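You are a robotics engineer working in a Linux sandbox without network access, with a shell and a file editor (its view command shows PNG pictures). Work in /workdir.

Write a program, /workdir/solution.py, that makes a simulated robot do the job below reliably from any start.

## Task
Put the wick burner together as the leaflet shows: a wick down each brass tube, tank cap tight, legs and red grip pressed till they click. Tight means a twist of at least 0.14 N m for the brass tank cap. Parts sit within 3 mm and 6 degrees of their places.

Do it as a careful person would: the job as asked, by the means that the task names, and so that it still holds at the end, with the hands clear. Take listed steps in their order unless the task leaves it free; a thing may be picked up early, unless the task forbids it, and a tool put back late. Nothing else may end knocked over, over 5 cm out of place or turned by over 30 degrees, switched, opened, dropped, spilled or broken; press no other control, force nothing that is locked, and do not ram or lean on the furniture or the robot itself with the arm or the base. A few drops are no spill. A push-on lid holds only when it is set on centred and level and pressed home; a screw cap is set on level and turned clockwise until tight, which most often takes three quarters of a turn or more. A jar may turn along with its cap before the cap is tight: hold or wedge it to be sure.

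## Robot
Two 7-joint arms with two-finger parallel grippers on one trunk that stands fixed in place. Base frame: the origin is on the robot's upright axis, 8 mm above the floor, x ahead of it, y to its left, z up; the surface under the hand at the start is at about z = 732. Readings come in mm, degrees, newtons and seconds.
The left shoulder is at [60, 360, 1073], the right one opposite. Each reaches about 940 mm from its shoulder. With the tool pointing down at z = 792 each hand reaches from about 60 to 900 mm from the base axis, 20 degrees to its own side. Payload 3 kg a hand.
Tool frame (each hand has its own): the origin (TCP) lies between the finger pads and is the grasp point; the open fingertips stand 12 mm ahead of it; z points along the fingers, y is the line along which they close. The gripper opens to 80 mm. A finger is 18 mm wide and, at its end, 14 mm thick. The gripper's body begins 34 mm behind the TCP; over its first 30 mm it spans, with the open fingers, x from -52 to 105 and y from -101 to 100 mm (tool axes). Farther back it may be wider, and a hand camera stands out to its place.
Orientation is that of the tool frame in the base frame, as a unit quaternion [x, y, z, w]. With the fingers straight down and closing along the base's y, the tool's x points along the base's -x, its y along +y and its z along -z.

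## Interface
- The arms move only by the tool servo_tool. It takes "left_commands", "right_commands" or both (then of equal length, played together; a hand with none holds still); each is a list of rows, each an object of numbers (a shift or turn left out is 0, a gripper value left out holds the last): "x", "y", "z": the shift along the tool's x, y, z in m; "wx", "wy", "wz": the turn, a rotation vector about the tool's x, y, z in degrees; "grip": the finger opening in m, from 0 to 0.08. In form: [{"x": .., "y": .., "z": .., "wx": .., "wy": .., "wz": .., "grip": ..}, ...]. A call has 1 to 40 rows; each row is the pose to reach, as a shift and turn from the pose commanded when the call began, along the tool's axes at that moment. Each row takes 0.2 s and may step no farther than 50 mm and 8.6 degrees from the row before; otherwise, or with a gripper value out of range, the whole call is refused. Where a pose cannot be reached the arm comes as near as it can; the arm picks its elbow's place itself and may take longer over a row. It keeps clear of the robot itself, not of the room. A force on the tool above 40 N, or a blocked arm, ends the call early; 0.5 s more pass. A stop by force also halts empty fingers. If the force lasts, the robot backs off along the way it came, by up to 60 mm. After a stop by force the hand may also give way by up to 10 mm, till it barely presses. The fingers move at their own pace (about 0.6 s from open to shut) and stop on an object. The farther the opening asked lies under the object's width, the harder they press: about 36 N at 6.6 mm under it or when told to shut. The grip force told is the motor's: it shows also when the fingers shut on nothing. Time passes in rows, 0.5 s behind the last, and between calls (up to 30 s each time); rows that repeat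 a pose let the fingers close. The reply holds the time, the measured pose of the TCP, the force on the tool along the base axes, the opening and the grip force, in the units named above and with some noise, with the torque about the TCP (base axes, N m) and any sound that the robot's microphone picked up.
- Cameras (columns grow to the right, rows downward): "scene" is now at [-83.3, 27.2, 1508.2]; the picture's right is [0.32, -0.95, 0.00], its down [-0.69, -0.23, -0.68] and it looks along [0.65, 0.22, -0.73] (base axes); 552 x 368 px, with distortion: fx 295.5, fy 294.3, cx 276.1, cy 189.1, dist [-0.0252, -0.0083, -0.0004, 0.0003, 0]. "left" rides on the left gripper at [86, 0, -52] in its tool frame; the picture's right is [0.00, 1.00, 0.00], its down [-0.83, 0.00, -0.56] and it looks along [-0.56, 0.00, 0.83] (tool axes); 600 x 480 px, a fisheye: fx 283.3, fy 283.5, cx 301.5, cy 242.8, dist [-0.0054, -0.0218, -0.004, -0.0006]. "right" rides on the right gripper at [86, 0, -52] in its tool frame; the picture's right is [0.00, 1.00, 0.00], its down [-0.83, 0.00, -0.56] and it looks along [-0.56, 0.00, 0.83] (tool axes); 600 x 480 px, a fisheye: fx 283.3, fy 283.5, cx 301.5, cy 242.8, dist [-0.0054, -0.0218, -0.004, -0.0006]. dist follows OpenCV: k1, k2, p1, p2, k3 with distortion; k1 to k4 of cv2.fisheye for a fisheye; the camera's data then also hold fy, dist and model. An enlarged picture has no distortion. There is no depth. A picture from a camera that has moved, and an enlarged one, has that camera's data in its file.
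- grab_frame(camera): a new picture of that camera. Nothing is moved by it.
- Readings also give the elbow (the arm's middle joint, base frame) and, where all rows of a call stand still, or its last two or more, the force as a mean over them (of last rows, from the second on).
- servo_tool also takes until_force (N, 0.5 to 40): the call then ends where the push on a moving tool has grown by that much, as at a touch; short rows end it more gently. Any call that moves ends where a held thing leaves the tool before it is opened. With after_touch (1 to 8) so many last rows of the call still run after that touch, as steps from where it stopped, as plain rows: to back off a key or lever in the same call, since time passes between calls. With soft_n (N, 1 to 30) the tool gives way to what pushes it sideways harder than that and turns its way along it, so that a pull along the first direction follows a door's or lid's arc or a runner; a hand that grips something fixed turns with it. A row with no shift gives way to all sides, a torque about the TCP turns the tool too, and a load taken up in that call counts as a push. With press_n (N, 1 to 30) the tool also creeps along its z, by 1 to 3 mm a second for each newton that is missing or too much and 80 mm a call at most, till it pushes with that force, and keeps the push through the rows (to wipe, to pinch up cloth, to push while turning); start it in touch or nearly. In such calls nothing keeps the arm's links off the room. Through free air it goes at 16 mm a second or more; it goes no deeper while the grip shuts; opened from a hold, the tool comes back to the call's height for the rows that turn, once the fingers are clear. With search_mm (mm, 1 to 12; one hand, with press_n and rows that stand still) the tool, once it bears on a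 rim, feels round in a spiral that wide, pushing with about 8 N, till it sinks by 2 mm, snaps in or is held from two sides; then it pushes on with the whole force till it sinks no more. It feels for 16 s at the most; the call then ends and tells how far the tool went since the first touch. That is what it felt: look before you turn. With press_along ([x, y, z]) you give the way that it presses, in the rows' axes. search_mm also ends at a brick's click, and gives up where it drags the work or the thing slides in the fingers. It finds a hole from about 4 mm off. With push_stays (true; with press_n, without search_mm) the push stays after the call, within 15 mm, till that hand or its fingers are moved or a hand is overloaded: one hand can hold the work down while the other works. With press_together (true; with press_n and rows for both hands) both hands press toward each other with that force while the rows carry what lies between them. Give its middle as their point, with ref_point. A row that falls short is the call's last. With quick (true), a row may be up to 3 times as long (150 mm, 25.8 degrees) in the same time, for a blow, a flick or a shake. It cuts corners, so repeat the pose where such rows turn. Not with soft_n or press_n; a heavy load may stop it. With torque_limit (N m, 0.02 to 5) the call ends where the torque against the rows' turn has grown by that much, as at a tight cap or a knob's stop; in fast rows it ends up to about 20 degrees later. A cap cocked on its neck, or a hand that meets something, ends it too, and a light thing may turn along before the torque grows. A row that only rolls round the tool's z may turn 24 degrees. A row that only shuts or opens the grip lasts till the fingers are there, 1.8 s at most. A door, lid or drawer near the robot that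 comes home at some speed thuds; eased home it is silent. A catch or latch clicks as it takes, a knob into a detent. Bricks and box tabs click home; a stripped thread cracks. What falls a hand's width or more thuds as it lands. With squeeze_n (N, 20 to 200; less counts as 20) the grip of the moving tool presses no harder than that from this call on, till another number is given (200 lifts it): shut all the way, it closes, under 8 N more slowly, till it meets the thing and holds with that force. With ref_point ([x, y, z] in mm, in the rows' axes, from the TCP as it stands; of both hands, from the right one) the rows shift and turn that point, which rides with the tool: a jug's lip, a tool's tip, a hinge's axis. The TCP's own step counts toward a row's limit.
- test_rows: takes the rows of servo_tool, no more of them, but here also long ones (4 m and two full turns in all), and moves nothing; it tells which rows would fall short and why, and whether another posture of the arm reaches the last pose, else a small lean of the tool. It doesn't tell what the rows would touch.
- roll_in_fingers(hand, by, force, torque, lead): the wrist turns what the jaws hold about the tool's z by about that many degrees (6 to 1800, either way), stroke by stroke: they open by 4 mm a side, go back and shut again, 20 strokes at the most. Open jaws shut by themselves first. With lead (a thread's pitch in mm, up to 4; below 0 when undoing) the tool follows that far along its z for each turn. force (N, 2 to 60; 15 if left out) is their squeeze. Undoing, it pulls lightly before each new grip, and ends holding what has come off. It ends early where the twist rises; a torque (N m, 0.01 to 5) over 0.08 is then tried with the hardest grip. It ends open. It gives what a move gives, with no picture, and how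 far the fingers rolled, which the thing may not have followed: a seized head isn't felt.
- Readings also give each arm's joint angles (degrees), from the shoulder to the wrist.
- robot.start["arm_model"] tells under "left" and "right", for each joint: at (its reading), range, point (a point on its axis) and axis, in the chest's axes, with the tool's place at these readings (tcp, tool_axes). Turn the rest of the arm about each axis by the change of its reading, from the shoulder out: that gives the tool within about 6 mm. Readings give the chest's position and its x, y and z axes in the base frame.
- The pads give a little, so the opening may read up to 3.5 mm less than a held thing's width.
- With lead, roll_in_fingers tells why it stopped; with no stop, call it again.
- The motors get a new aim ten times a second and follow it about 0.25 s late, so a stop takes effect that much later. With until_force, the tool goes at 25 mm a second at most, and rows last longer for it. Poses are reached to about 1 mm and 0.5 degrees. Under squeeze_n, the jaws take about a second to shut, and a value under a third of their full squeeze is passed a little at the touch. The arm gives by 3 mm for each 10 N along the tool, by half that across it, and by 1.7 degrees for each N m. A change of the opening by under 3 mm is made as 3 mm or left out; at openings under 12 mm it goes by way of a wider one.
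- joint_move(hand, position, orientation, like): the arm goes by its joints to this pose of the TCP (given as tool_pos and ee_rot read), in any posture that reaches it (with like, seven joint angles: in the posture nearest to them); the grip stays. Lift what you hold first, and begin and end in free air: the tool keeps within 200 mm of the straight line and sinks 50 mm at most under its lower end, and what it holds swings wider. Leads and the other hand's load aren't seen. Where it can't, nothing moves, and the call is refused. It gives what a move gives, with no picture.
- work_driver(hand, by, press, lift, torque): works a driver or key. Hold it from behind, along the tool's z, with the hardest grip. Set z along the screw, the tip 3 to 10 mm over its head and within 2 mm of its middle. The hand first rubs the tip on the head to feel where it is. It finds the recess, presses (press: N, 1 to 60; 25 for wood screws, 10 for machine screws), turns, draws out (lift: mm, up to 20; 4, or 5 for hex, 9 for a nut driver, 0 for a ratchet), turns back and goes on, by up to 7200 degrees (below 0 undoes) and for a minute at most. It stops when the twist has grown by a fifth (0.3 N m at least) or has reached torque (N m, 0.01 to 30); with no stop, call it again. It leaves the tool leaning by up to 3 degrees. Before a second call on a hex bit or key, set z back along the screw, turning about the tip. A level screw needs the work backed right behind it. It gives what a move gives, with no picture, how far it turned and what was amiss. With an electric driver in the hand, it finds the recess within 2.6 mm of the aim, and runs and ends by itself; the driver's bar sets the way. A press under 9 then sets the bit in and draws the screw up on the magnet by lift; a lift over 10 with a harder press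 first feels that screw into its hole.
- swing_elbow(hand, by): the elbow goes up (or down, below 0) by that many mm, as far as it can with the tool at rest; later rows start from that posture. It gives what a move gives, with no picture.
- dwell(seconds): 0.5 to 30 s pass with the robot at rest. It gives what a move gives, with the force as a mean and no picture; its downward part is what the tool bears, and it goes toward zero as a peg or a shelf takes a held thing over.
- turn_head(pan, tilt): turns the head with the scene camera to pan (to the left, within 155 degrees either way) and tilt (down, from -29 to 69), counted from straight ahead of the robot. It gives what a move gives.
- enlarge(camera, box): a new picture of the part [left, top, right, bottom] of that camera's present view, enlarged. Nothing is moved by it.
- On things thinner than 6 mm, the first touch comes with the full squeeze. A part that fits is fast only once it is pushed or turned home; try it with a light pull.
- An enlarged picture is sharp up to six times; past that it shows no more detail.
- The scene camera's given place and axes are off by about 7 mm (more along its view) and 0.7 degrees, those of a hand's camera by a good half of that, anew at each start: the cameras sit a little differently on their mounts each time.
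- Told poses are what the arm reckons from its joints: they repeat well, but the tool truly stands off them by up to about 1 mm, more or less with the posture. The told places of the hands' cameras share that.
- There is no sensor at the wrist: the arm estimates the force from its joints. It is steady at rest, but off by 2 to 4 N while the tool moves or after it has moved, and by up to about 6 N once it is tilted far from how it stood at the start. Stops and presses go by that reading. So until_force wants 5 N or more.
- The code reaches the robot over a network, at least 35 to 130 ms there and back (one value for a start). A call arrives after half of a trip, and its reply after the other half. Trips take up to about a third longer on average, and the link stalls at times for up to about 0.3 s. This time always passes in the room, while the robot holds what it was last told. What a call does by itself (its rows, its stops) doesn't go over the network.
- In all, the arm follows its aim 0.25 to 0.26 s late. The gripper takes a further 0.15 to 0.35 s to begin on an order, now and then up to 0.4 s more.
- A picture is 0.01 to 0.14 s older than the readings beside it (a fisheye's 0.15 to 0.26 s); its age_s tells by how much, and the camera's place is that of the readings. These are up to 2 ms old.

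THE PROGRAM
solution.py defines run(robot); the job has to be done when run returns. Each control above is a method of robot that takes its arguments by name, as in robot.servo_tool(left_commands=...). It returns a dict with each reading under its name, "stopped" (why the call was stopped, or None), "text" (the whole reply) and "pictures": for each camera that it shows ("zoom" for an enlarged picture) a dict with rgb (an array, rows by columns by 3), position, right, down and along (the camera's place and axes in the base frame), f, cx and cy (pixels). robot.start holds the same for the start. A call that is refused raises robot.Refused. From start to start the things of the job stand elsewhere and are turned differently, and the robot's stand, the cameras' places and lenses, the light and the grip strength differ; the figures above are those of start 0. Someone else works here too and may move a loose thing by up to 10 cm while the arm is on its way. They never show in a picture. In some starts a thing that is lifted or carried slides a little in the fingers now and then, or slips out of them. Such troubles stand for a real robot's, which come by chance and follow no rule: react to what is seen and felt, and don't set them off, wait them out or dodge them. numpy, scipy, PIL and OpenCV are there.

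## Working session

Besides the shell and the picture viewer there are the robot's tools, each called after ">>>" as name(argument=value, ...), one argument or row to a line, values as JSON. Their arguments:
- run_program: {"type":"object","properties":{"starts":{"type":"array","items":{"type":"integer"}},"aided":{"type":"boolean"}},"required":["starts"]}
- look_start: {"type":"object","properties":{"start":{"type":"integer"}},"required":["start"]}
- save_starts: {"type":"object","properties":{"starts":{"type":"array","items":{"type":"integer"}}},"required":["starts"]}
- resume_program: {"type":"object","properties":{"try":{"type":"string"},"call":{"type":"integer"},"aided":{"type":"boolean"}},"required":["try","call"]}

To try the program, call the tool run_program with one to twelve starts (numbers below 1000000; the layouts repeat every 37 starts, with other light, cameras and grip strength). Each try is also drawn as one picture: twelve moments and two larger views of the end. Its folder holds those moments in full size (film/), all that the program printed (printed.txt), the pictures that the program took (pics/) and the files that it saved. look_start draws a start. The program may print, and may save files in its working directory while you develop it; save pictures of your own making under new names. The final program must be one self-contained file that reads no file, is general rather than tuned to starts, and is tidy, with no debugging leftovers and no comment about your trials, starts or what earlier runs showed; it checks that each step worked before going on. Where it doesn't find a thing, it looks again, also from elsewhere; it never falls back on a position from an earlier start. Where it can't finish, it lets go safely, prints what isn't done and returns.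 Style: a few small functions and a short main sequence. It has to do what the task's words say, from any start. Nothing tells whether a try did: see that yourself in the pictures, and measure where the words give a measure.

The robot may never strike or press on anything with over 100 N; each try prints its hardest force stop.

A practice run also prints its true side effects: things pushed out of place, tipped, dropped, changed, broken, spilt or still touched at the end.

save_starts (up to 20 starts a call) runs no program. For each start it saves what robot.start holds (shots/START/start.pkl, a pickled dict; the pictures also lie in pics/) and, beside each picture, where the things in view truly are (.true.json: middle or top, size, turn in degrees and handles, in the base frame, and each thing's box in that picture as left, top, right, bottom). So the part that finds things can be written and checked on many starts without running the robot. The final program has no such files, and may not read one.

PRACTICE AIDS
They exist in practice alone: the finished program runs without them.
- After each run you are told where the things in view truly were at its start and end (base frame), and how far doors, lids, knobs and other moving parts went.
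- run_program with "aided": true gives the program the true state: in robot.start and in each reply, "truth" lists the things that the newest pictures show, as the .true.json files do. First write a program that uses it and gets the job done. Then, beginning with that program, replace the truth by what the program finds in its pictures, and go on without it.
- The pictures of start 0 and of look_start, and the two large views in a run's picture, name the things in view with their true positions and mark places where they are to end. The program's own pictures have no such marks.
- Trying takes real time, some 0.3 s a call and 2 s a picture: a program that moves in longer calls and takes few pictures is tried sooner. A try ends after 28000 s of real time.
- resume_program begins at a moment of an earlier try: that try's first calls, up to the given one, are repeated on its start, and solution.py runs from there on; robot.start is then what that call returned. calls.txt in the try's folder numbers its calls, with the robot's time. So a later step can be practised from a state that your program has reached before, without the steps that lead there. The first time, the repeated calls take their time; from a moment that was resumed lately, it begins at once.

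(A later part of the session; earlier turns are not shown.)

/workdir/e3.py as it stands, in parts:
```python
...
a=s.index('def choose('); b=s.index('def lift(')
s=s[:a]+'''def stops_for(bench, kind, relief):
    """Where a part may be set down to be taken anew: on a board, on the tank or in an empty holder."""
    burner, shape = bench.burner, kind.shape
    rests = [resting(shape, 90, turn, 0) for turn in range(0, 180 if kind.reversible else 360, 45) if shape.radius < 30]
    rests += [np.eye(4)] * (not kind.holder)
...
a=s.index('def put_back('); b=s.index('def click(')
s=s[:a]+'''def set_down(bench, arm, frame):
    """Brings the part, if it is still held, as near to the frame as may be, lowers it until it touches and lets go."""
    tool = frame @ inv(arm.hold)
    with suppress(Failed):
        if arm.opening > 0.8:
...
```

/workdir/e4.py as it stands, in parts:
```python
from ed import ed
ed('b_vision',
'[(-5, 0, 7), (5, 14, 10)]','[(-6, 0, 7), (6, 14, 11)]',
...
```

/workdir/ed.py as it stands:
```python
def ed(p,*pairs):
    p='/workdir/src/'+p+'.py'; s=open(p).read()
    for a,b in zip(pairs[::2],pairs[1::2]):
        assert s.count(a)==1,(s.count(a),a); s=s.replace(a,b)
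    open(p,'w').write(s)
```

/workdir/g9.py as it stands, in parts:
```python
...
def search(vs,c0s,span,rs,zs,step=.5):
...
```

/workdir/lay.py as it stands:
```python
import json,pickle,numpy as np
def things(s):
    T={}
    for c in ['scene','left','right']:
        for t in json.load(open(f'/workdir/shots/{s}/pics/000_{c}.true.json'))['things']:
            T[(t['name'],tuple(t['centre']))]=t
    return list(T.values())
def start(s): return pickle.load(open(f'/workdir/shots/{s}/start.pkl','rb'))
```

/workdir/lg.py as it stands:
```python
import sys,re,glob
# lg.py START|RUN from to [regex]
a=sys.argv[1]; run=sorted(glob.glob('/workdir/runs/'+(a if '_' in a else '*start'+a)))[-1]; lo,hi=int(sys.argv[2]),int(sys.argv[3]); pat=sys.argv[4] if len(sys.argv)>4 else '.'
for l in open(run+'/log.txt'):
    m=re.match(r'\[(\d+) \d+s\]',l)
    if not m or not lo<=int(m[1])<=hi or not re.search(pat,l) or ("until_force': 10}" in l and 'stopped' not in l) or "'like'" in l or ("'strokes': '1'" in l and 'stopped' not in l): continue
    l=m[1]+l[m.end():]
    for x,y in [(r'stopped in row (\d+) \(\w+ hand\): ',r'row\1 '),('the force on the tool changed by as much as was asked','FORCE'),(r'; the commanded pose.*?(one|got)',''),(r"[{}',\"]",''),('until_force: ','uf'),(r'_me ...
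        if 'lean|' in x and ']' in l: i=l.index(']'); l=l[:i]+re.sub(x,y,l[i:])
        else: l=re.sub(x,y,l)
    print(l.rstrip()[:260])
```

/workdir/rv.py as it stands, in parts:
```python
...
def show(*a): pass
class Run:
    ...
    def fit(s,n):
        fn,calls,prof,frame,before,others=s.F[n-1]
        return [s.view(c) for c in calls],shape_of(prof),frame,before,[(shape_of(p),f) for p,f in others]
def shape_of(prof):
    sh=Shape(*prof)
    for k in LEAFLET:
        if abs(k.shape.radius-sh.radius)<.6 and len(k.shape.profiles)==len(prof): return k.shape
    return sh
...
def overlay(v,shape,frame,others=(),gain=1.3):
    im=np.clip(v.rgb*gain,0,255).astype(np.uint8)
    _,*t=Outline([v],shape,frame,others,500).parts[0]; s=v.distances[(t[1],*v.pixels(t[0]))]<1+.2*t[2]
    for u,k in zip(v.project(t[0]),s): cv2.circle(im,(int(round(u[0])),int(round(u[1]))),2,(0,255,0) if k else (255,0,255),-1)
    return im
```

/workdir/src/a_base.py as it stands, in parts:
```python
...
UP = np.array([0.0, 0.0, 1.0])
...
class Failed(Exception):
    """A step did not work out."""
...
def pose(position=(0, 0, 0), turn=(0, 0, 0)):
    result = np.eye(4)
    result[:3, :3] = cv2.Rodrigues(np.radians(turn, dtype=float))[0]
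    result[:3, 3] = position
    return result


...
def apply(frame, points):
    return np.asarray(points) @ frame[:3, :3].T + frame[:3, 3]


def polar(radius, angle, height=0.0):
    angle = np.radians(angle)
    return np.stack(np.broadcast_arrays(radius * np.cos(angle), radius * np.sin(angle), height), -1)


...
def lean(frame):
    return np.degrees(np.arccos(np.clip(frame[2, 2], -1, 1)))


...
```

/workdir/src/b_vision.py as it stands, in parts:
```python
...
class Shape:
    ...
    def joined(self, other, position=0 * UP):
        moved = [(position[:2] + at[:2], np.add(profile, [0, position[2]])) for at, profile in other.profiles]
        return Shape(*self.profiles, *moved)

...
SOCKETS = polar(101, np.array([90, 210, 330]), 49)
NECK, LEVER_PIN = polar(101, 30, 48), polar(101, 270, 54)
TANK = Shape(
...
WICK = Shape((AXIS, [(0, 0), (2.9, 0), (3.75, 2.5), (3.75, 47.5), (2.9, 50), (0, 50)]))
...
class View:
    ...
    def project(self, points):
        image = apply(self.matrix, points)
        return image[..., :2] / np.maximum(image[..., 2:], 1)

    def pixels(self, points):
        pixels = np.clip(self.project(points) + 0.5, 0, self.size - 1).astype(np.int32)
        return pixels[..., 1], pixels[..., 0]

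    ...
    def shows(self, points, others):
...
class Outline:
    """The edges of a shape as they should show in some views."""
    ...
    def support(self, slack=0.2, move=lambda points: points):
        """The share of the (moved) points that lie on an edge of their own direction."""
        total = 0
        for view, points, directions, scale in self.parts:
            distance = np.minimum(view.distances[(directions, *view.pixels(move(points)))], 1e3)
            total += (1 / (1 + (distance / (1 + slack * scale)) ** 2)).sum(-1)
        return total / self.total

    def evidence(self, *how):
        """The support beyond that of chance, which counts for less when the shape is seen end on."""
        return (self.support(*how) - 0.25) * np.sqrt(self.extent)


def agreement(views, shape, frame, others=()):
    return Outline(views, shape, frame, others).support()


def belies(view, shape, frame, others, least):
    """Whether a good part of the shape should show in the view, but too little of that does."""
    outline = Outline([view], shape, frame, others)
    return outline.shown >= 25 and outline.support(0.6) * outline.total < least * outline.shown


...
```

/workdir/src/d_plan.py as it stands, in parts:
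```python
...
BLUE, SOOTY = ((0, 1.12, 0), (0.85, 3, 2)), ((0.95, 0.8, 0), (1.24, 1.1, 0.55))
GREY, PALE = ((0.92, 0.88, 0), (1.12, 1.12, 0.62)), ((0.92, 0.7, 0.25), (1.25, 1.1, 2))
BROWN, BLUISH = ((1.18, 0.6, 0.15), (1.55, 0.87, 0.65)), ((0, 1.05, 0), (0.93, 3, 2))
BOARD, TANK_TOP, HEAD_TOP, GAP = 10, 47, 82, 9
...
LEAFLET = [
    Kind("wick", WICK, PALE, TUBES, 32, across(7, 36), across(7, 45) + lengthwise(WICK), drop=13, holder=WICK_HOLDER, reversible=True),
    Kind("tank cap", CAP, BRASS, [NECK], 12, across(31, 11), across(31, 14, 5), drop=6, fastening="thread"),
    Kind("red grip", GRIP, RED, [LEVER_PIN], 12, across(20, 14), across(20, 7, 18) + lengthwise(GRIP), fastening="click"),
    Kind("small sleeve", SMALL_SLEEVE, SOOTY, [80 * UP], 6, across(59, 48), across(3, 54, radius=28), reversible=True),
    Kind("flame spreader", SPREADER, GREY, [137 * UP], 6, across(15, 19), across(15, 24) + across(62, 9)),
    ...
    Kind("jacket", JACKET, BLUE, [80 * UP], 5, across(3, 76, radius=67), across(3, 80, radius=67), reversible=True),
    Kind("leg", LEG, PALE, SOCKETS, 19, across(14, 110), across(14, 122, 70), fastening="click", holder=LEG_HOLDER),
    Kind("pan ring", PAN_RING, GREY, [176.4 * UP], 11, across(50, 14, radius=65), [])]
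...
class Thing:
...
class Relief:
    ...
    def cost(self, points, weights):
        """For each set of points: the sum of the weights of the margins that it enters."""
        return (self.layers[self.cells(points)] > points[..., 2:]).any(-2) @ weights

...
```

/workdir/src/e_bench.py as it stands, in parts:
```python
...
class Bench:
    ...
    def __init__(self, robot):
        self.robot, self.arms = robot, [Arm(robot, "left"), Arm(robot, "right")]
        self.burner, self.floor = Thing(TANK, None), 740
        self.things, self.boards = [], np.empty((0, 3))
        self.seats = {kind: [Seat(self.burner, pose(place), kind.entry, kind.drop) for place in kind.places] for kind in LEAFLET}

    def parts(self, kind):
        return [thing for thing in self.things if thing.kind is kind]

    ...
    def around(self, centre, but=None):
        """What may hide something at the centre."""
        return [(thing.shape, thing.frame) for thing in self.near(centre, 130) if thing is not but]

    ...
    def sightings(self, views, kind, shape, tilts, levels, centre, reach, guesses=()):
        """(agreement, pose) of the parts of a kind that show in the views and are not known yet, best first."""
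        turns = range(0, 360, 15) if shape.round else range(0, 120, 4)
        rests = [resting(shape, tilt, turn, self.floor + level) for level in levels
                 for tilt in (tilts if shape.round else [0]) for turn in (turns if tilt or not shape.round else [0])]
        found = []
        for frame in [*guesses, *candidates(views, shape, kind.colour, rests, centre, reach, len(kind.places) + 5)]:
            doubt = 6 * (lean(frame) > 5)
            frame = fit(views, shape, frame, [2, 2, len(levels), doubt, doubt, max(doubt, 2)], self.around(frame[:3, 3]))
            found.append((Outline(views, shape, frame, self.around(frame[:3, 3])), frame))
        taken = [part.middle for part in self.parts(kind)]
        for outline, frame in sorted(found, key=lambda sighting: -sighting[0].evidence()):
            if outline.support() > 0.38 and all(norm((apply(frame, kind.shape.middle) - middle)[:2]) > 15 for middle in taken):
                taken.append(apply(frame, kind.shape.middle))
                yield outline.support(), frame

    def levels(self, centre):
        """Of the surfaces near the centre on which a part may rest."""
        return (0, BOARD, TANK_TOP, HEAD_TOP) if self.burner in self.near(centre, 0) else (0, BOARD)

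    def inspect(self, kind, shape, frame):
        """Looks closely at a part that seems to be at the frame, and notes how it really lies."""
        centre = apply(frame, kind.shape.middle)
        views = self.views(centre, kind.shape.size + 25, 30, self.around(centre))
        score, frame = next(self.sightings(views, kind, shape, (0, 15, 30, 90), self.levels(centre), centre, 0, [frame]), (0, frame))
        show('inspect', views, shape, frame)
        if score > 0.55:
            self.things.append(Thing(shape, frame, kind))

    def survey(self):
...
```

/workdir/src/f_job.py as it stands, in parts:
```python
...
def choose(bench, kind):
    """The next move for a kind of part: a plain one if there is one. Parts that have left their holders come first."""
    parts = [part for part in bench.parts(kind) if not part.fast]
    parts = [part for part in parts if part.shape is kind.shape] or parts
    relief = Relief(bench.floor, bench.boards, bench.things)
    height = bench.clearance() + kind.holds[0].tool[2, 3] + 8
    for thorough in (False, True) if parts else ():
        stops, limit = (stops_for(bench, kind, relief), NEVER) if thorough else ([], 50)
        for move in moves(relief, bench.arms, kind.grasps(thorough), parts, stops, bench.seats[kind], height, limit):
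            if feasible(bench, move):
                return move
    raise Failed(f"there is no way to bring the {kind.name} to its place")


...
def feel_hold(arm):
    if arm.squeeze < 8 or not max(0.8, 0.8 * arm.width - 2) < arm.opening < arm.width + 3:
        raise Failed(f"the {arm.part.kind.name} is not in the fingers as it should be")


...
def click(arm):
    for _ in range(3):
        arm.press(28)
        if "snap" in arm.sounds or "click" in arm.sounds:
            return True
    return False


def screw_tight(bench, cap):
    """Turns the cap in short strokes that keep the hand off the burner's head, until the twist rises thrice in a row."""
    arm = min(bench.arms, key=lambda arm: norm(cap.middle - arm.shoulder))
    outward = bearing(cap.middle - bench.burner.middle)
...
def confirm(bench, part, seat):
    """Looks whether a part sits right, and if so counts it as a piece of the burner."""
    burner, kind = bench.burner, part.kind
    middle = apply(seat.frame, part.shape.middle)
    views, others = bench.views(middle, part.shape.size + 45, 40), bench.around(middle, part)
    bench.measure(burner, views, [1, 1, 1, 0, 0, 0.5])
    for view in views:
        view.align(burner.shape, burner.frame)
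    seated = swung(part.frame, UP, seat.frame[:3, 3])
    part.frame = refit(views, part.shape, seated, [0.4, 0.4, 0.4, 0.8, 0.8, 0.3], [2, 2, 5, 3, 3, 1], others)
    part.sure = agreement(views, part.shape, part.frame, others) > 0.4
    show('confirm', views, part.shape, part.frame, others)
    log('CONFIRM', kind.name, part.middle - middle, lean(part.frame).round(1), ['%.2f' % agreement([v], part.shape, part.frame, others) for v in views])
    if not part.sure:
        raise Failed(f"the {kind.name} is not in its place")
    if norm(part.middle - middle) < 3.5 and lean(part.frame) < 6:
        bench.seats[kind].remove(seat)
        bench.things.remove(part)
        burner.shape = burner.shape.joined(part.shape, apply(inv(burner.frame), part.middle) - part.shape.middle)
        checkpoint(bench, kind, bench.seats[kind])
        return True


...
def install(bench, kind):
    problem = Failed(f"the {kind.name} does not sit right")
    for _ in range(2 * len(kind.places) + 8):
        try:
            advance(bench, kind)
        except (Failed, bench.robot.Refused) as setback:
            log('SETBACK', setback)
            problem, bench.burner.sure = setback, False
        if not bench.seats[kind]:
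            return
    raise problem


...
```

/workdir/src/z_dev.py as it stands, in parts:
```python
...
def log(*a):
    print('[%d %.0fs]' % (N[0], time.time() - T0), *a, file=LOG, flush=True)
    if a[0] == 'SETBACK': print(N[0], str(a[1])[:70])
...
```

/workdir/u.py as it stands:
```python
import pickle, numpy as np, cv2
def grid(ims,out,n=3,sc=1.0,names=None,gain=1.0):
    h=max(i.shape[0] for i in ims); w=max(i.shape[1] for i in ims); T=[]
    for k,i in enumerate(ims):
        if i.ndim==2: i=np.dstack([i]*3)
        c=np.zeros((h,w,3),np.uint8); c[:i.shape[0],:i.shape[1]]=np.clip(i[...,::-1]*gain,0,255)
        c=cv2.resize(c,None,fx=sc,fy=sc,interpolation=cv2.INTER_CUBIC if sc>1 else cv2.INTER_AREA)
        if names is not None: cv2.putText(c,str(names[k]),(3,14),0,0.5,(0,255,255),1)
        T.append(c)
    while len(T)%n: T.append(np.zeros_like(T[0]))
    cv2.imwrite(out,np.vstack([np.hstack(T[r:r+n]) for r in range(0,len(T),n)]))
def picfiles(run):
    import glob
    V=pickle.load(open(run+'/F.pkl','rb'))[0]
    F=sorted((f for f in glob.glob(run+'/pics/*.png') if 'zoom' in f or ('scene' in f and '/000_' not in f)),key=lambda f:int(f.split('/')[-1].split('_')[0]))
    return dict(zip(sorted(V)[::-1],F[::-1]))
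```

```bash
cd /workdir && cat > t30.py <<'E'
from rv import *
ims=[];N=[]
for st in (26,28,29,30,32,33):
    R=Run('029_start%d'%st)
    for n,f in enumerate(R.F,1):
        if 'inspect' not in f[0]: continue
        if shape_of(f[2]) is not WICK: continue
        views,shape,frame,_,others=R.fit(n)
        mid=apply(frame,shape.middle); axis=apply(frame,np.linspace(4*UP,46*UP,15))
        out=[]
        for v in views:
            o=Outline([v],shape,frame,others); sh=v.shows(axis,others)
            c=np.median(v.rgb[v.pixels(axis[sh])]+3,0)/v.white if sh.sum()>2 else np.zeros(3)+1e-3
            sf=max(Outline([v],shape,frame@pose(d*UP),others).support() for d in (-30,30))
            out.append('%.2f n%2d sf%.2f c%.2f/%.2f/%.2f'%(o.support(),o.shown,sf,c[0]/c[1],c[2]/c[1],c[1]))
        print(st,n,'off%3d'%max(norm(v.project(mid)-300) for v in views),'l%3d'%lean(frame),' | '.join(out))
        v=max(views,key=lambda v:agreement([v],shape,frame,others))
        im=overlay(v,shape,frame,others,1.0); ims.append(im);N.append('%d %d'%(st,n))
grid(ims,'/workdir/v/a.png',9,0.33,N)
E
OMP_NUM_THREADS=1 python3 t30.py
```

```text
26 9 off298 l 87 0.58 n21 sf0.13 c0.99/1.09/0.30 | 0.40 n30 sf0.22 c1.00/1.05/0.27
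26 10 off 21 l 97 0.81 n45 sf0.28 c1.01/0.98/0.77 | 0.86 n45 sf0.24 c1.03/0.98/0.85
26 15 off304 l  8 0.80 n39 sf0.49 c1.00/0.97/0.93 | 0.21 n24 sf0.07 c1.01/1.07/0.23
26 20 off 79 l 90 0.84 n46 sf0.36 c1.01/0.98/0.98 | 0.84 n41 sf0.33 c1.01/0.98/0.96
26 33 off314 l  0 0.72 n36 sf0.31 c1.01/0.97/1.09 | 0.66 n19 sf0.25 c1.00/1.02/1.07
26 46 off352 l 92 0.18 n 4 sf0.07 c1.00/1.00/0.00 | 0.88 n30 sf0.21 c0.97/1.03/1.16
28 9 off292 l 15 0.14 n31 sf0.11 c1.29/0.74/0.33 | 0.66 n45 sf0.49 c1.01/0.97/1.13
28 10 off 25 l 90 0.59 n40 sf0.29 c1.01/0.94/1.08 | 0.84 n45 sf0.29 c1.01/0.97/1.12
28 23 off259 l 91 0.71 n46 sf0.32 c0.94/1.10/1.37 | 0.76 n41 sf0.38 c1.01/0.97/1.22
28 35 off197 l 90 0.85 n46 sf0.39 c0.97/0.88/1.53 | 0.82 n46 sf0.29 c1.02/0.99/1.17
29 9 off295 l 86 0.72 n30 sf0.16 c1.02/0.99/1.14 | 0.94 n32 sf0.36 c1.00/0.98/1.23
29 22 off256 l 95 0.49 n46 sf0.30 c0.97/1.00/0.91 | 0.52 n45 sf0.31 c1.07/0.95/0.54
29 26 off 17 l 83 0.50 n40 sf0.25 c0.98/0.81/1.56 | 0.53 n45 sf0.24 c1.00/0.95/0.49
29 30 off 25 l 83 0.46 n41 sf0.19 c0.98/0.83/1.50 | 0.57 n45 sf0.28 c1.00/0.95/0.51
29 35 off206 l 98 0.48 n45 sf0.24 c1.04/0.96/0.54 | 0.41 n45 sf0.23 c1.06/0.88/0.36
29 36 off 63 l 89 0.72 n45 sf0.27 c1.10/0.93/0.21 | 0.48 n46 sf0.22 c1.12/0.94/0.24
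29 41 off 21 l 90 0.69 n46 sf0.20 c1.11/0.96/0.21 | 0.39 n45 sf0.14 c1.09/0.88/0.24
29 42 off 10 l 89 0.73 n45 sf0.22 c1.12/0.87/0.24 | 0.47 n46 sf0.14 c1.06/0.87/0.24
29 47 off 30 l 89 0.71 n45 sf0.21 c1.11/0.92/0.21 | 0.43 n46 sf0.17 c1.10/0.90/0.22
29 52 off 24 l 90 0.61 n46 sf0.23 c1.08/0.90/0.26 | 0.44 n46 sf0.18 c1.11/0.92/0.21
29 53 off 16 l 90 0.68 n45 sf0.25 c1.09/0.94/0.24 | 0.41 n45 sf0.14 c1.10/0.90/0.23
29 54 off  7 l 90 0.74 n45 sf0.20 c1.12/0.95/0.19 | 0.34 n46 sf0.10 c1.07/0.92/0.31
29 55 off 32 l 90 0.56 n46 sf0.54 c1.00/1.01/0.95 | 0.50 n46 sf0.46 c1.00/1.00/0.94
29 56 off278 l 28 0.46 n30 sf0.09 c0.58/1.26/0.46 | 0.61 n25 sf0.16 c0.61/1.27/0.45
29 57 off265 l 90 0.69 n37 sf0.60 c1.00/1.00/1.03 | 0.54 n46 sf0.55 c1.01/1.00/0.92
30 9 off313 l  0 0.77 n37 sf0.33 c1.01/1.02/1.13 | 0.74 n20 sf0.40 c1.01/1.00/1.30
30 14 off 26 l  0 0.74 n43 sf0.31 c1.02/0.98/0.83 | 0.77 n43 sf0.35 c1.01/0.98/0.90
30 27 off443 l 22 0.00 n 0 sf0.04 c1.00/1.00/0.00 | 0.67 n43 sf0.52 c1.10/0.90/0.79
30 28 off 34 l 92 0.57 n45 sf0.23 c1.01/0.96/0.94 | 0.72 n40 sf0.26 c1.01/0.96/0.92
30 32 off 18 l 90 0.91 n46 sf0.22 c1.01/0.97/1.11 | 0.60 n45 sf0.17 c1.01/0.97/1.12
30 45 off335 l 12 0.75 n28 sf0.22 c0.99/1.00/1.05 | 0.31 n 7 sf0.06 c1.00/1.00/0.00
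30 58 off368 l 14 0.66 n40 sf0.53 c1.02/0.96/0.74 | 0.00 n 0 sf0.00 c1.00/1.00/0.00
30 59 off 23 l 88 0.83 n46 sf0.23 c1.02/0.95/0.89 | 0.72 n45 sf0.19 c1.03/0.95/0.91
30 72 off261 l 88 0.64 n46 sf0.33 c1.01/0.98/1.03 | 0.90 n32 sf0.27 c1.00/1.01/1.31
30 91 off342 l  0 0.77 n41 sf0.39 c1.01/1.00/0.93 | 0.26 n 6 sf0.26 c1.00/1.00/0.00
32 9 off306 l  1 0.75 n39 sf0.48 c0.99/1.01/1.27 | 0.73 n23 sf0.26 c1.06/0.94/0.79
32 22 off279 l 44 0.83 n38 sf0.25 c1.00/1.01/1.28 | 0.59 n31 sf0.22 c0.96/0.81/1.48
32 35 off334 l 21 0.82 n39 sf0.61 c1.03/0.92/0.91 | 0.21 n16 sf0.07 c1.00/1.00/0.00
32 47 off226 l  0 0.79 n44 sf0.31 c1.02/0.96/1.21 | 0.76 n42 sf0.37 c1.00/0.99/1.09
32 60 off360 l 38 0.61 n47 sf0.24 c1.03/0.91/0.50 | 0.21 n23 sf0.20 c1.00/0.92/0.50
32 61 off221 l 91 0.69 n32 sf0.51 c1.01/0.96/0.49 | 0.62 n39 sf0.49 c1.05/0.94/0.38
33 9 off320 l 81 0.86 n19 sf0.26 c0.98/1.00/1.43 | 0.84 n33 sf0.34 c1.01/0.97/1.13
33 22 off337 l  1 0.75 n41 sf0.26 c1.01/1.00/1.35 | 0.14 n 6 sf0.07 c1.00/1.00/0.00
33 23 off 23 l 89 0.64 n41 sf0.26 c1.03/1.04/0.31 | 0.59 n45 sf0.26 c0.98/1.06/0.35
33 38 off 29 l 90 0.53 n40 sf0.21 c1.03/1.04/0.32 | 0.64 n45 sf0.27 c1.03/1.12/0.32
33 53 off 33 l 90 0.64 n40 sf0.26 c1.01/1.01/0.28 | 0.63 n45 sf0.31 c1.00/1.03/0.32
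33 68 off 26 l 90 0.56 n40 sf0.27 c1.03/1.01/0.31 | 0.59 n46 sf0.37 c0.98/1.04/0.33
33 83 off 51 l 91 0.47 n40 sf0.36 c1.03/1.02/0.27 | 0.69 n46 sf0.45 c1.02/1.08/0.30
33 99 off183 l 11 0.58 n40 sf0.32 c0.99/0.96/0.36 | 0.60 n40 sf0.42 c1.05/0.93/0.36
33 103 off168 l 95 0.49 n40 sf0.28 c0.99/0.93/0.36 | 0.46 n46 sf0.15 c1.03/0.92/0.37
33 104 off178 l 89 0.39 n47 sf0.16 c1.02/1.06/0.29 | 0.68 n45 sf0.28 c0.97/1.03/0.29
33 105 off 40 l 90 0.57 n41 sf0.19 c1.02/1.06/0.31 | 0.50 n45 sf0.23 c0.99/1.03/0.34
33 106 off209 l 93 0.63 n31 sf0.11 c1.02/0.95/0.24 | 0.44 n28 sf0.06 c1.01/0.91/0.30
33 107 off 31 l 59 0.50 n45 sf0.27 c0.99/0.97/0.21 | 0.59 n46 sf0.11 c1.02/0.91/0.30
33 111 off 12 l 66 0.43 n45 sf0.21 c0.99/0.96/0.34 | 0.51 n40 sf0.10 c1.04/0.93/0.29
33 112 off 25 l 88 0.37 n46 sf0.15 c0.99/1.03/0.30 | 0.74 n45 sf0.26 c0.99/1.06/0.29
33 116 off230 l101 0.56 n29 sf0.22 c0.99/0.91/0.22 | 0.51 n33 sf0.24 c1.02/0.96/0.27
33 117 off 77 l102 0.37 n44 sf0.15 c1.02/0.94/0.30 | 0.45 n40 sf0.18 c1.02/0.92/0.31
33 118 off100 l 93 0.42 n46 sf0.12 c1.02/0.97/0.31 | 0.46 n41 sf0.17 c1.02/0.97/0.33
33 119 off226 l 88 0.52 n39 sf0.15 c1.06/0.95/0.26 | 0.51 n26 sf0.08 c1.02/0.93/0.27
33 120 off184 l 88 0.50 n45 sf0.26 c1.03/1.01/0.37 | 0.58 n33 sf0.19 c1.05/0.97/0.37
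33 121 off229 l 99 0.43 n38 sf0.23 c1.02/0.97/0.35 | 0.57 n30 sf0.12 c1.01/0.93/0.36
33 122 off222 l 90 0.66 n31 sf0.47 c1.00/0.99/0.71 | 0.55 n45 sf0.53 c1.00/0.98/0.69
33 128 off179 l 87 0.60 n41 sf0.44 c1.00/0.99/0.71 | 0.49 n46 sf0.51 c1.01/0.99/0.68
33 129 off210 l 90 0.68 n30 sf0.52 c1.01/1.00/0.74 | 0.56 n45 sf0.50 c1.00/0.98/0.76
```

View /workdir/v/a.png

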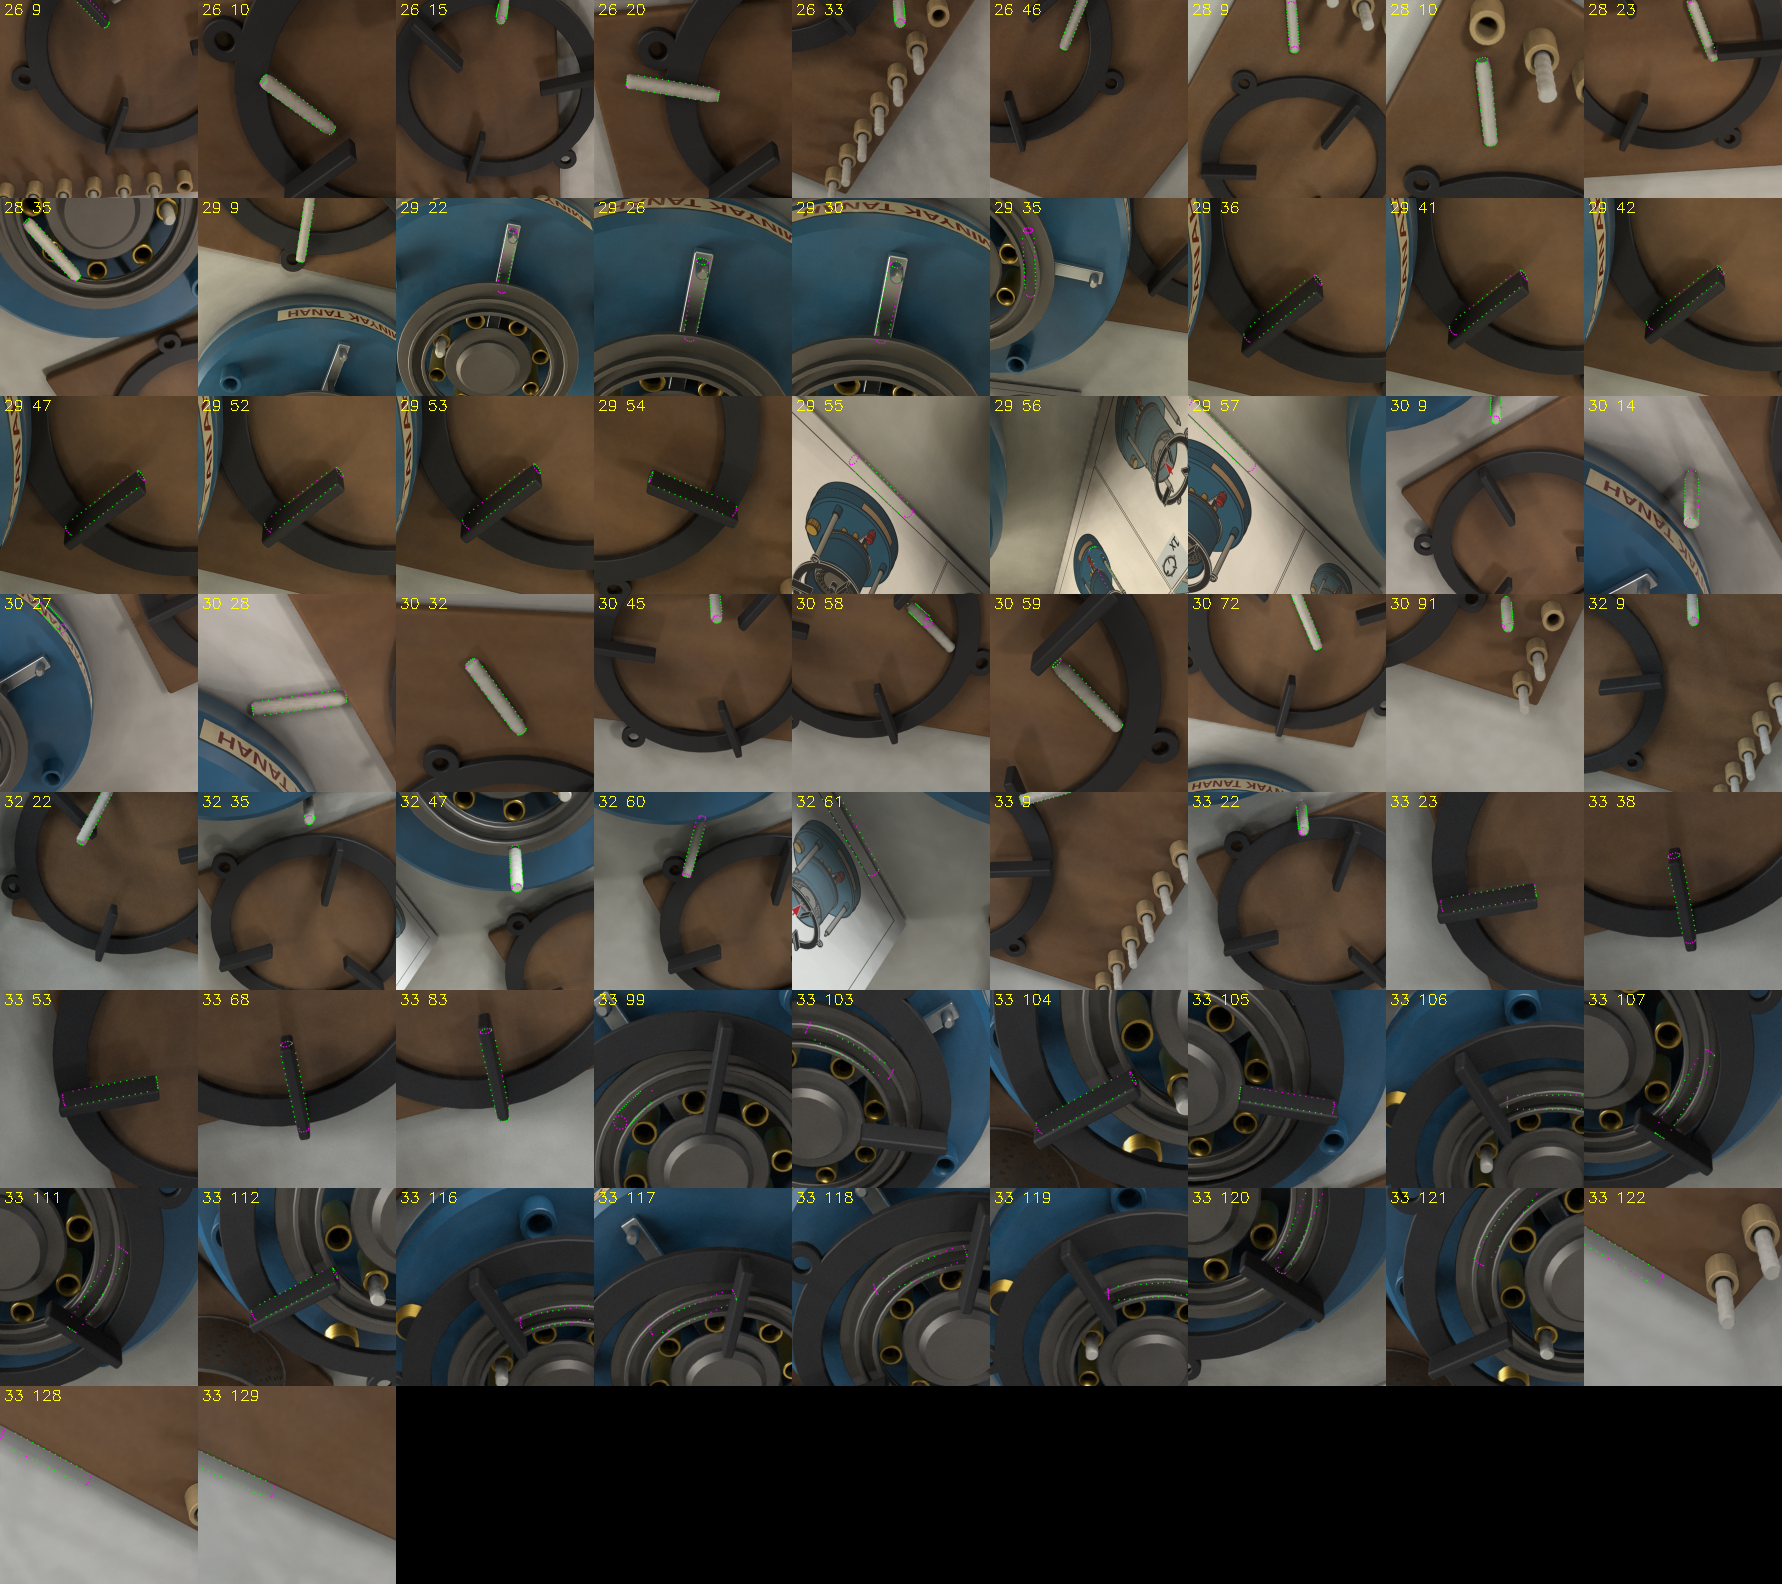

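```bash
cd /workdir && grep -h "_inspect" runs/02[23]_start*/log.txt | awk '{print $4,$5,$6}' | tr -d "[]'," | awk '{s=($2+$3)/2; a[$1]=a[$1]" "sprintf("%.2f",s)} END{for(k in a){n=split(a[k],b," "); asort(b); printf "%s n=%d:",k,n; for(i=1;i<=n&&i<=22;i++)printf " %s",b[i]; print ""}}' 2>&1 | head; python3 - <<'E'
import glob,re,collections
op=collections.defaultdict(list); sc=collections.defaultdict(list)
for f in glob.glob('/workdir/runs/02[239]_start*/log.txt'):
    k=None
    for l in open(f):
        m=re.search(r'plan (.*?) cost.* w(\d+) ',l)
        if m: k=(m[1],m[2])
        m=re.search(r"'squeeze_n': 200.* op ([\d.]+) ([\d.]+)",l)
        if m: op[k].append(float(m[1]))
        m=re.search(r"_inspect r(\d+) \['([\d.]+)', '([\d.]+)'",l)
        if m and '029' not in f: sc[m[1]].append(round((float(m[2])+float(m[3]))/2,2))
for k,v in op.items(): v=sorted(x for x in v if x>0.5); print(k,len(v),v[:3],v[-5:])
for k,v in sc.items(): print(k,len(v),sorted(v)[:25])
E
```

```text
r8 n=3: 0.67 0.72 0.84
r57 n=1: 0.73
r68 n=33: 0.04 0.06 0.60 0.65 0.65 0.67 0.68 0.68 0.69 0.69 0.70 0.70 0.70 0.71 0.71 0.72 0.72 0.72 0.72 0.72 0.72 0.72
r10 n=29: 0.58 0.62 0.63 0.63 0.64 0.64 0.65 0.66 0.67 0.67 0.67 0.67 0.68 0.70 0.71 0.72 0.72 0.72 0.73 0.73 0.75 0.75
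r11 n=1: 0.18
r30 n=32: 0.04 0.05 0.08 0.10 0.10 0.36 0.44 0.63 0.65 0.67 0.67 0.68 0.68 0.71 0.71 0.72 0.73 0.73 0.74 0.74 0.74 0.76
r3 n=2: 0.55 0.66
r16 n=27: 0.68 0.70 0.71 0.72 0.72 0.73 0.73 0.76 0.76 0.78 0.78 0.79 0.79 0.80 0.80 0.80 0.82 0.83 0.83 0.85 0.85 0.86
('wick', '7') 246 [5.5, 5.5, 5.8] [7.6, 8.8, 9.7, 9.9, 9.9]
('red grip', '20') 28 [19.0, 19.1, 19.1] [19.5, 19.5, 19.6, 19.6, 19.7]
('tank cap', '31') 24 [29.6, 29.7, 29.7] [30.1, 30.2, 30.3, 30.3, 30.4]
('small sleeve', '59') 24 [58.2, 58.2, 58.4] [59.2, 59.2, 59.2, 59.2, 59.2]
('flame spreader', '15') 24 [14.0, 14.0, 14.0] [14.5, 14.5, 14.5, 14.6, 14.6]
('large sleeve', '3') 24 [1.6, 1.7, 1.8] [3.3, 3.4, 3.4, 3.4, 3.6]
('jacket', '3') 52 [1.6, 1.7, 1.7] [3.6, 3.6, 3.6, 3.6, 3.7]
('leg', '14') 69 [13.5, 13.6, 13.6] [14.1, 14.1, 14.1, 14.1, 14.1]
('pan ring', '50') 23 [51.8, 51.8, 51.8] [52.0, 52.0, 52.0, 52.0, 52.0]
30 32 [0.04, 0.05, 0.08, 0.1, 0.1, 0.36, 0.44, 0.63, 0.65, 0.67, 0.67, 0.68, 0.68, 0.71, 0.71, 0.72, 0.73, 0.73, 0.74, 0.74, 0.74, 0.76, 0.76, 0.77, 0.79]
16 27 [0.68, 0.7, 0.71, 0.72, 0.72, 0.73, 0.73, 0.76, 0.76, 0.78, 0.78, 0.79, 0.79, 0.8, 0.8, 0.8, 0.82, 0.83, 0.83, 0.85, 0.85, 0.86, 0.86, 0.86, 0.89]
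10 29 [0.58, 0.62, 0.63, 0.63, 0.64, 0.64, 0.65, 0.66, 0.67, 0.67, 0.67, 0.67, 0.68, 0.7, 0.71, 0.72, 0.72, 0.72, 0.73, 0.73, 0.75, 0.75, 0.75, 0.76, 0.77]
68 33 [0.04, 0.06, 0.6, 0.65, 0.65, 0.67, 0.68, 0.68, 0.69, 0.69, 0.7, 0.7, 0.7, 0.71, 0.71, 0.72, 0.72, 0.72, 0.72, 0.72, 0.72, 0.72, 0.73, 0.74, 0.78]
8 3 [0.67, 0.72, 0.84]
3 2 [0.55, 0.66]
57 1 [0.73]
11 1 [0.18]
```

```bash
cd /workdir && python3 - <<'E'
from ed import ed
ed('e_bench', '''        centre = apply(frame, kind.shape.middle)
        views = self.views(centre, kind.shape.size + 25, 30, self.around(centre))
        score, frame = next(self.sightings(views, kind, shape, (0, 15, 30, 90), self.levels(centre), centre, 0, [frame]), (0, frame))
        show('inspect', views, shape, frame)
        if score > 0.55:
            self.things.append(Thing(shape, frame, kind))
''', '''        for _ in range(3):
            centre = apply(frame, kind.shape.middle)
            views = self.views(centre, kind.shape.size + 25, 30, self.around(centre))
            score, frame = next(self.sightings(views, kind, shape, (0, 15, 30, 60, 90), self.levels(centre), centre, 0, [frame]), (0, frame))
            show('inspect', views, shape, frame)
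            if norm(apply(frame, kind.shape.middle) - centre) < 15:
                break
        if score > 0.53:
            self.things.append(Thing(shape, frame, kind))
''',
'''        taken = [part.middle for part in self.parts(kind)]
        for outline, frame in sorted(found, key=lambda sighting: -sighting[0].evidence()):
            if outline.support() > 0.38 and all(norm((apply(frame, kind.shape.middle) - middle)[:2]) > 15 for middle in taken):
                taken.append(apply(frame, kind.shape.middle))
                yield outline.support(), frame
''', '''        taken = [part.middle for part in self.parts(kind)] + [*apply(self.burner.frame, self.lookalikes[kind])]
        for outline, frame in sorted(found, key=lambda sighting: -sighting[0].evidence()):
            middle = apply(frame, kind.shape.middle)
            if outline.support() > max(0.38, 0.2 + overrun(views, shape, frame)) and norm((taken - middle)[:, :2], axis=1).min() > 15:
                taken.append(middle)
                yield outline.support(), frame
''',
'''for place in kind.places] for kind in LEAFLET}
''', '''for place in kind.places] for kind in LEAFLET}
        self.lookalikes = {kind: [LEVER] for kind in LEAFLET}
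''')
ed('b_vision', '''NECK, LEVER_PIN = polar(101, 30, 48), polar(101, 270, 54)''', '''NECK, LEVER, LEVER_PIN = polar(101, 30, 48), polar(78, 270, 52), polar(101, 270, 54)''',
'''def belies(''', '''def overrun(views, shape, frame):
    """How well a slender shape agrees when shifted along itself, as it does on any long edge."""
    shifts = (-0.6, 0.6) if shape.height > 10 * shape.radius else ()
    return max([agreement(views, shape, frame @ pose(share * shape.height * UP)) for share in shifts], default=0)


def belies(''')
ed('d_plan', '''GREY, PALE = ((0.92, 0.88, 0), (1.12, 1.12, 0.62)), ((0.92, 0.7, 0.25), (1.25, 1.1, 2))
''', '''GREY, STEEL = ((0.92, 0.88, 0), (1.12, 1.12, 0.62)), ((0.92, 0.7, 0.25), (1.25, 1.1, 2))
WHITE = (0.9, 0.75, 0.42), (1.15, 1.15, 2)
''', 'WICK, PALE', 'WICK, WHITE', 'LEG, PALE', 'LEG, STEEL')
ed('f_job', '< arm.opening < arm.width + 3:', '< arm.opening < 1.05 * arm.width + 1.8:',
'''        burner.shape = burner.shape.joined(''', '''        bench.lookalikes[kind].append(seat.offset[:3, 3])
        burner.shape = burner.shape.joined(''',
'''    raise Failed(f"there is no way to bring''', '''    for part in parts[:1]:
        part.sure = False
    raise Failed(f"there is no way to bring''',
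'range(2 * len(kind.places) + 8)', 'range(3 * len(kind.places) + 8)')
E
cat t16.py; cat t19.py | head -30; grep -h SETBACK runs/023_*/log.txt | head -20; grep -l "left the tool" runs/02[23]*/log.txt
```

```text
from rv import *
from lay import start
import time
class Rob: start=start(0)
K={k.name:k for k in LEAFLET}
def bench_at(D,k):
    d=D[k]; b=Bench(Rob); b.floor=d['floor']; b.boards=d['boards']
    for n,prof,f in d['things']:
        if not b.things: b.burner.frame=f; b.things=[b.burner]
        else: b.things.append(Thing(K[n].shape if n and not K[n].holder else Shape(*prof),f@spin(-30*(n=='pan ring')),K.get(n)))
    for e in D[:k]:
        if e['kind']==d['kind'] and e['truth']: sh=K[e['kind']].shape; b.things.append(Thing(Shape((AXIS,[(0,0),(.5,0),(.5,.5)])),pose(e['truth']['centre']),K[e['kind']]))
    return b
if __name__=='__main__':
  OUT={}
  for s in sys.argv[2:]:
    r=Run('020_start'+s); D=pickle.load(open(r.dir+'/DR.pkl','rb'))
    for k,d in enumerate(D):
        if (d['kind']=='wick')!=(sys.argv[1]=='w'): continue
        b=bench_at(D,k); kind=K[d['kind']]; t=time.time()
        tilts=(0,20,55,75,90)+(145,180)*(not kind.reversible)
        S=list(b.sightings([r.view(c) for c in d['views']],kind,kind.shape,tilts,b.levels(d['spot']),d['spot'],125))[:4]
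        c=np.array(d['truth']['centre']) if d['truth'] else 0*UP
        out=['%.0f/%d%s'%(100*sc,lean(f),'*%.0f'%norm(apply(f,kind.shape.middle)-c) if norm(apply(f,kind.shape.middle)-c)<30 else '') for sc,f in S]
        hit=[f for sc,f in S if norm(apply(f,kind.shape.middle)-c)<30]
        cl=''
        if d['close']:
            sc,f=next(b.sightings([r.view(x) for x in d['close']],kind,kind.shape,(0,15,30,90),b.levels(c),c,0,hit[:1]),(0,np.eye(4)))
            cl='close %.0f/%d err %.1f'%(100*sc,lean(f),norm(apply(f,kind.shape.middle)-c)); OUT[s,k]=(sc,f,S)
        print(s,k,kind.name,d['truth'] and d['truth']['tilt'],out,cl,'%.0fs'%(time.time()-t),flush=True)
  pickle.dump(OUT,open('S/drop%s%s.pkl'%(sys.argv[1],sys.argv[2]),'wb'))
from t16 import *
r=Run('019_start39'); print([c for c in r.V if 92<c<125])
floor,boards,T=pickle.load(open('S/019_start39.pkl','rb'))
b=Bench(Rob); b.floor=floor; b.boards=boards; b.burner.frame=T[0][1]; b.things=[b.burner]+[Thing(K[n].shape,f,K[n]) for n,f in T[1:]]
C=[c for c in r.V if 92<c<125]; views=[r.view(c) for c in C[2:4]]; kind=K['wick']; spot=np.array([761,-135,floor+30])
S=list(b.sightings(views,kind,WICK,(0,20,55,75,90),b.levels(spot),spot,125))
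for sc,f in S: print(round(sc,2),apply(f,WICK.middle),round(lean(f)))
v,sh,fr,_,_=r.fit(16)
ims=[overlay(x,WICK,fr) for x in v]+[overlay(x,WICK,S[0][1]) for x in views]
grid(ims,'v/a.png',4,.62)
[199 699s] SETBACK the wick does not come away
[329 1014s] SETBACK the tank cap is not where it should be
[487 1568s] SETBACK the large sleeve is not where it should be
[385 1256s] SETBACK the small sleeve is not where it should be
[495 1598s] SETBACK the jacket is not where it should be
runs/023_start115/log.txt
```

```bash
cd /workdir && python3 - <<'E'
from ed import ed
ed('b_vision','if shape.height > 10 * shape.radius else ()','if shape.radius < 7.5 else ()')
E
export OMP_NUM_THREADS=1; (python3 t16.py w 1 3 > o1.txt; python3 t16.py o 1 3 >> o1.txt) & (python3 t16.py w 5 8 > o2.txt;  python3 t16.py o 5 8 >> o2.txt); wait; cat o1.txt o2.txt | tr -d "'"; python3 lg.py 023_start115 190 250 'inspect|seek|SETB|plan|measure'
```

```text
Still running in the background as job /tmp/bash_jobs.1000/2de5bb275de9 (pid 8913).
```

```bash
cat /tmp/bash_jobs.1000/2de5bb275de9/stdout; tail -5 /tmp/bash_jobs.1000/2de5bb275de9/stderr
```

```text
1 0 wick 90 [88/86*2] close 75/90 err 1.8 11s
1 1 wick 90 [] close 41/95 err 54.1 31s
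1 2 wick 90 [86/86*4] close 80/90 err 1.6 9s
1 3 wick 90 [52/56*4] close 40/17 err 68.2 36s
1 4 wick 18 [] close 54/17 err 2.4 40s
1 5 wick 1 [] close 45/11 err 4.9 47s
1 6 wick 90 [77/91*1] close 78/89 err 2.4 20s
1 7 wick 90 [89/87*2] close 81/89 err 2.8 22s
3 0 wick 0 [] close 82/0 err 0.7 23s
3 1 wick 1 [56/49] close 82/0 err 1.1 36s
3 2 wick 70 [86/111*5, 43/51] close 85/110 err 1.7 43s
3 3 wick 90 [] close 74/89 err 0.8 34s
3 4 wick 90 [90/88*3] close 79/90 err 0.9 11s
3 5 wick 23 [43/50] close 0/0 err 1086.4 35s
3 6 wick 90 [83/87*3] close 85/89 err 0.5 14s
3 7 wick 90 [63/83*2] close 74/90 err 1.7 19s
1 8 red grip None [63/86]  17s
1 9 tank cap None [86/178]  9s
1 10 small sleeve 89 [63/94*8] close 71/91 err 4.9 11s
1 11 flame spreader 144 [42/156] close 0/0 err 1161.7 31s
1 12 leg 56 [57/152] close 0/0 err 1129.7 36s
1 13 leg None [47/68, 41/75]  30s
3 8 red grip None [58/89]  5s
3 9 tank cap None [64/86]  4s
3 10 small sleeve 90 [65/90*2] close 71/90 err 1.1 10s
3 11 flame spreader 0 [84/0*1, 45/73] close 83/0 err 0.8 29s
3 12 leg 57 [58/56*1] close 69/56 err 1.1 37s
3 13 leg None [63/89, 53/76, 48/74, 47/57]  84s
5 0 wick 1 [60/45, 47/36] close 83/0 err 1.4 37s
5 1 wick 21 [68/80, 73/21*2, 57/86] close 77/21 err 0.9 16s
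5 2 wick 90 [80/87*5] close 77/88 err 3.5 12s
5 3 wick 90 [80/78*3, 52/86] close 82/90 err 3.7 35s
5 4 wick 90 [86/92*4, 60/47] close 86/90 err 0.5 42s
5 5 wick 90 [81/83*9] close 81/90 err 1.7 12s
5 6 wick 0 [] close 81/0 err 2.5 14s
5 7 wick 90 [84/87*5] close 85/90 err 2.4 22s
8 0 wick 114 [65/101*10, 49/84] close 70/113 err 3.4 18s
8 1 wick 0 [77/0*2] close 80/0 err 1.3 10s
8 2 wick 0 [77/0*2] close 81/0 err 0.9 9s
8 3 wick 106 [63/89*3] close 78/79 err 7.5 15s
8 4 wick 0 [] close 74/0 err 2.0 37s
8 5 wick 90 [71/79*7] close 65/89 err 1.4 12s
8 6 wick 90 [82/90*0] close 74/93 err 1.9 19s
8 7 wick 90 [77/90*1] close 77/90 err 0.4 23s
5 8 red grip None [72/3]  4s
5 9 tank cap None [77/178]  6s
5 10 small sleeve 102 [75/101*3] close 83/102 err 2.8 10s
5 11 leg 90 [57/90*2, 47/147] close 46/90 err 1.7 42s
5 12 leg None []  95s
8 8 red grip None []  2s
8 9 tank cap None [64/90]  8s
8 10 small sleeve 180 [66/0*2] close 66/0 err 1.4 7s
8 11 flame spreader 0 [72/0*1, 44/86] close 62/0 err 1.0 27s
8 12 leg 55 [49/141, 47/143] close 0/0 err 1107.7 31s
8 13 leg 13 [54/91] close 50/9 err 8.4 37s
191 o046 r8 [0.81] [721.1 447.1 744.4] lean 0.1 d [0.6 -0.7 1.6] rot [0.1 -0.0 -0.]
193 o047 r8 [0.62 0.85] [720.7 446.4 745.0] lean 0.6 d [-0.3 -0.6 0.5] rot [-0.2 0.7 0.]
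198 l t415 uf10 [721.2 446.7 811.6] F [-1.0 1.0 0.8] op 0.0 18.2 stopped: row9 the held thing left the tool
199 SETBACK the wick does not come away
209 o049_inspect r3 [0.68 0.63] [721.0 447.0 744.1] lean 0.8
209 plan wick cost 15 hop 4+1 left w7 weak0 tilts [1 0]
213 o050 r3 [0.87] [720.0 447.0 746.0] lean 0.7 d [-0.9 -0.0 1.9] rot [0.0 -0.3 -0.]
215 o051 r3 [0.72 0.93] [721.1 446.6 746.3] lean 1.1 d [1.0 -0.3 0.2] rot [-0.1 -1.2 -0.0]
224 o053 r122 [0.65] [703.6 21.8 733.8] lean 0.0 d [0.2 -0.6 -0.1] rot [0. 0. 0.0]
227 o055 r122 [0.61 0.78] [703.7 21.9 733.9] lean 0.0 d [0.1 0.1 0.0] rot [0. 0. -0.1]
235 o056 r122 [0.68 0.63] [702.9 22.5 734.2] lean 0.0 d [-0.7 0.5 0.3] rot [0. 0. -0.]
235 plan wick cost 16 hop 4+1 left w7 weak0 tilts [0 0]
239 o058 r8 [0.81] [750.9 446.8 745.9] lean 0.3 d [0.3 -1.1 3.0] rot [0.0 -0.3 -0.]
241 o059 r8 [0.79 0.87] [751.1 446.8 745.0] lean 0.1 d [0.2 0.0 -0.8] rot [0.0 0.2 0.]
250 o061 r122 [0.68] [703.6 21.8 733.8] lean 0.0 d [0.6 -0.6 -0.4] rot [0. 0. -0.1]
```

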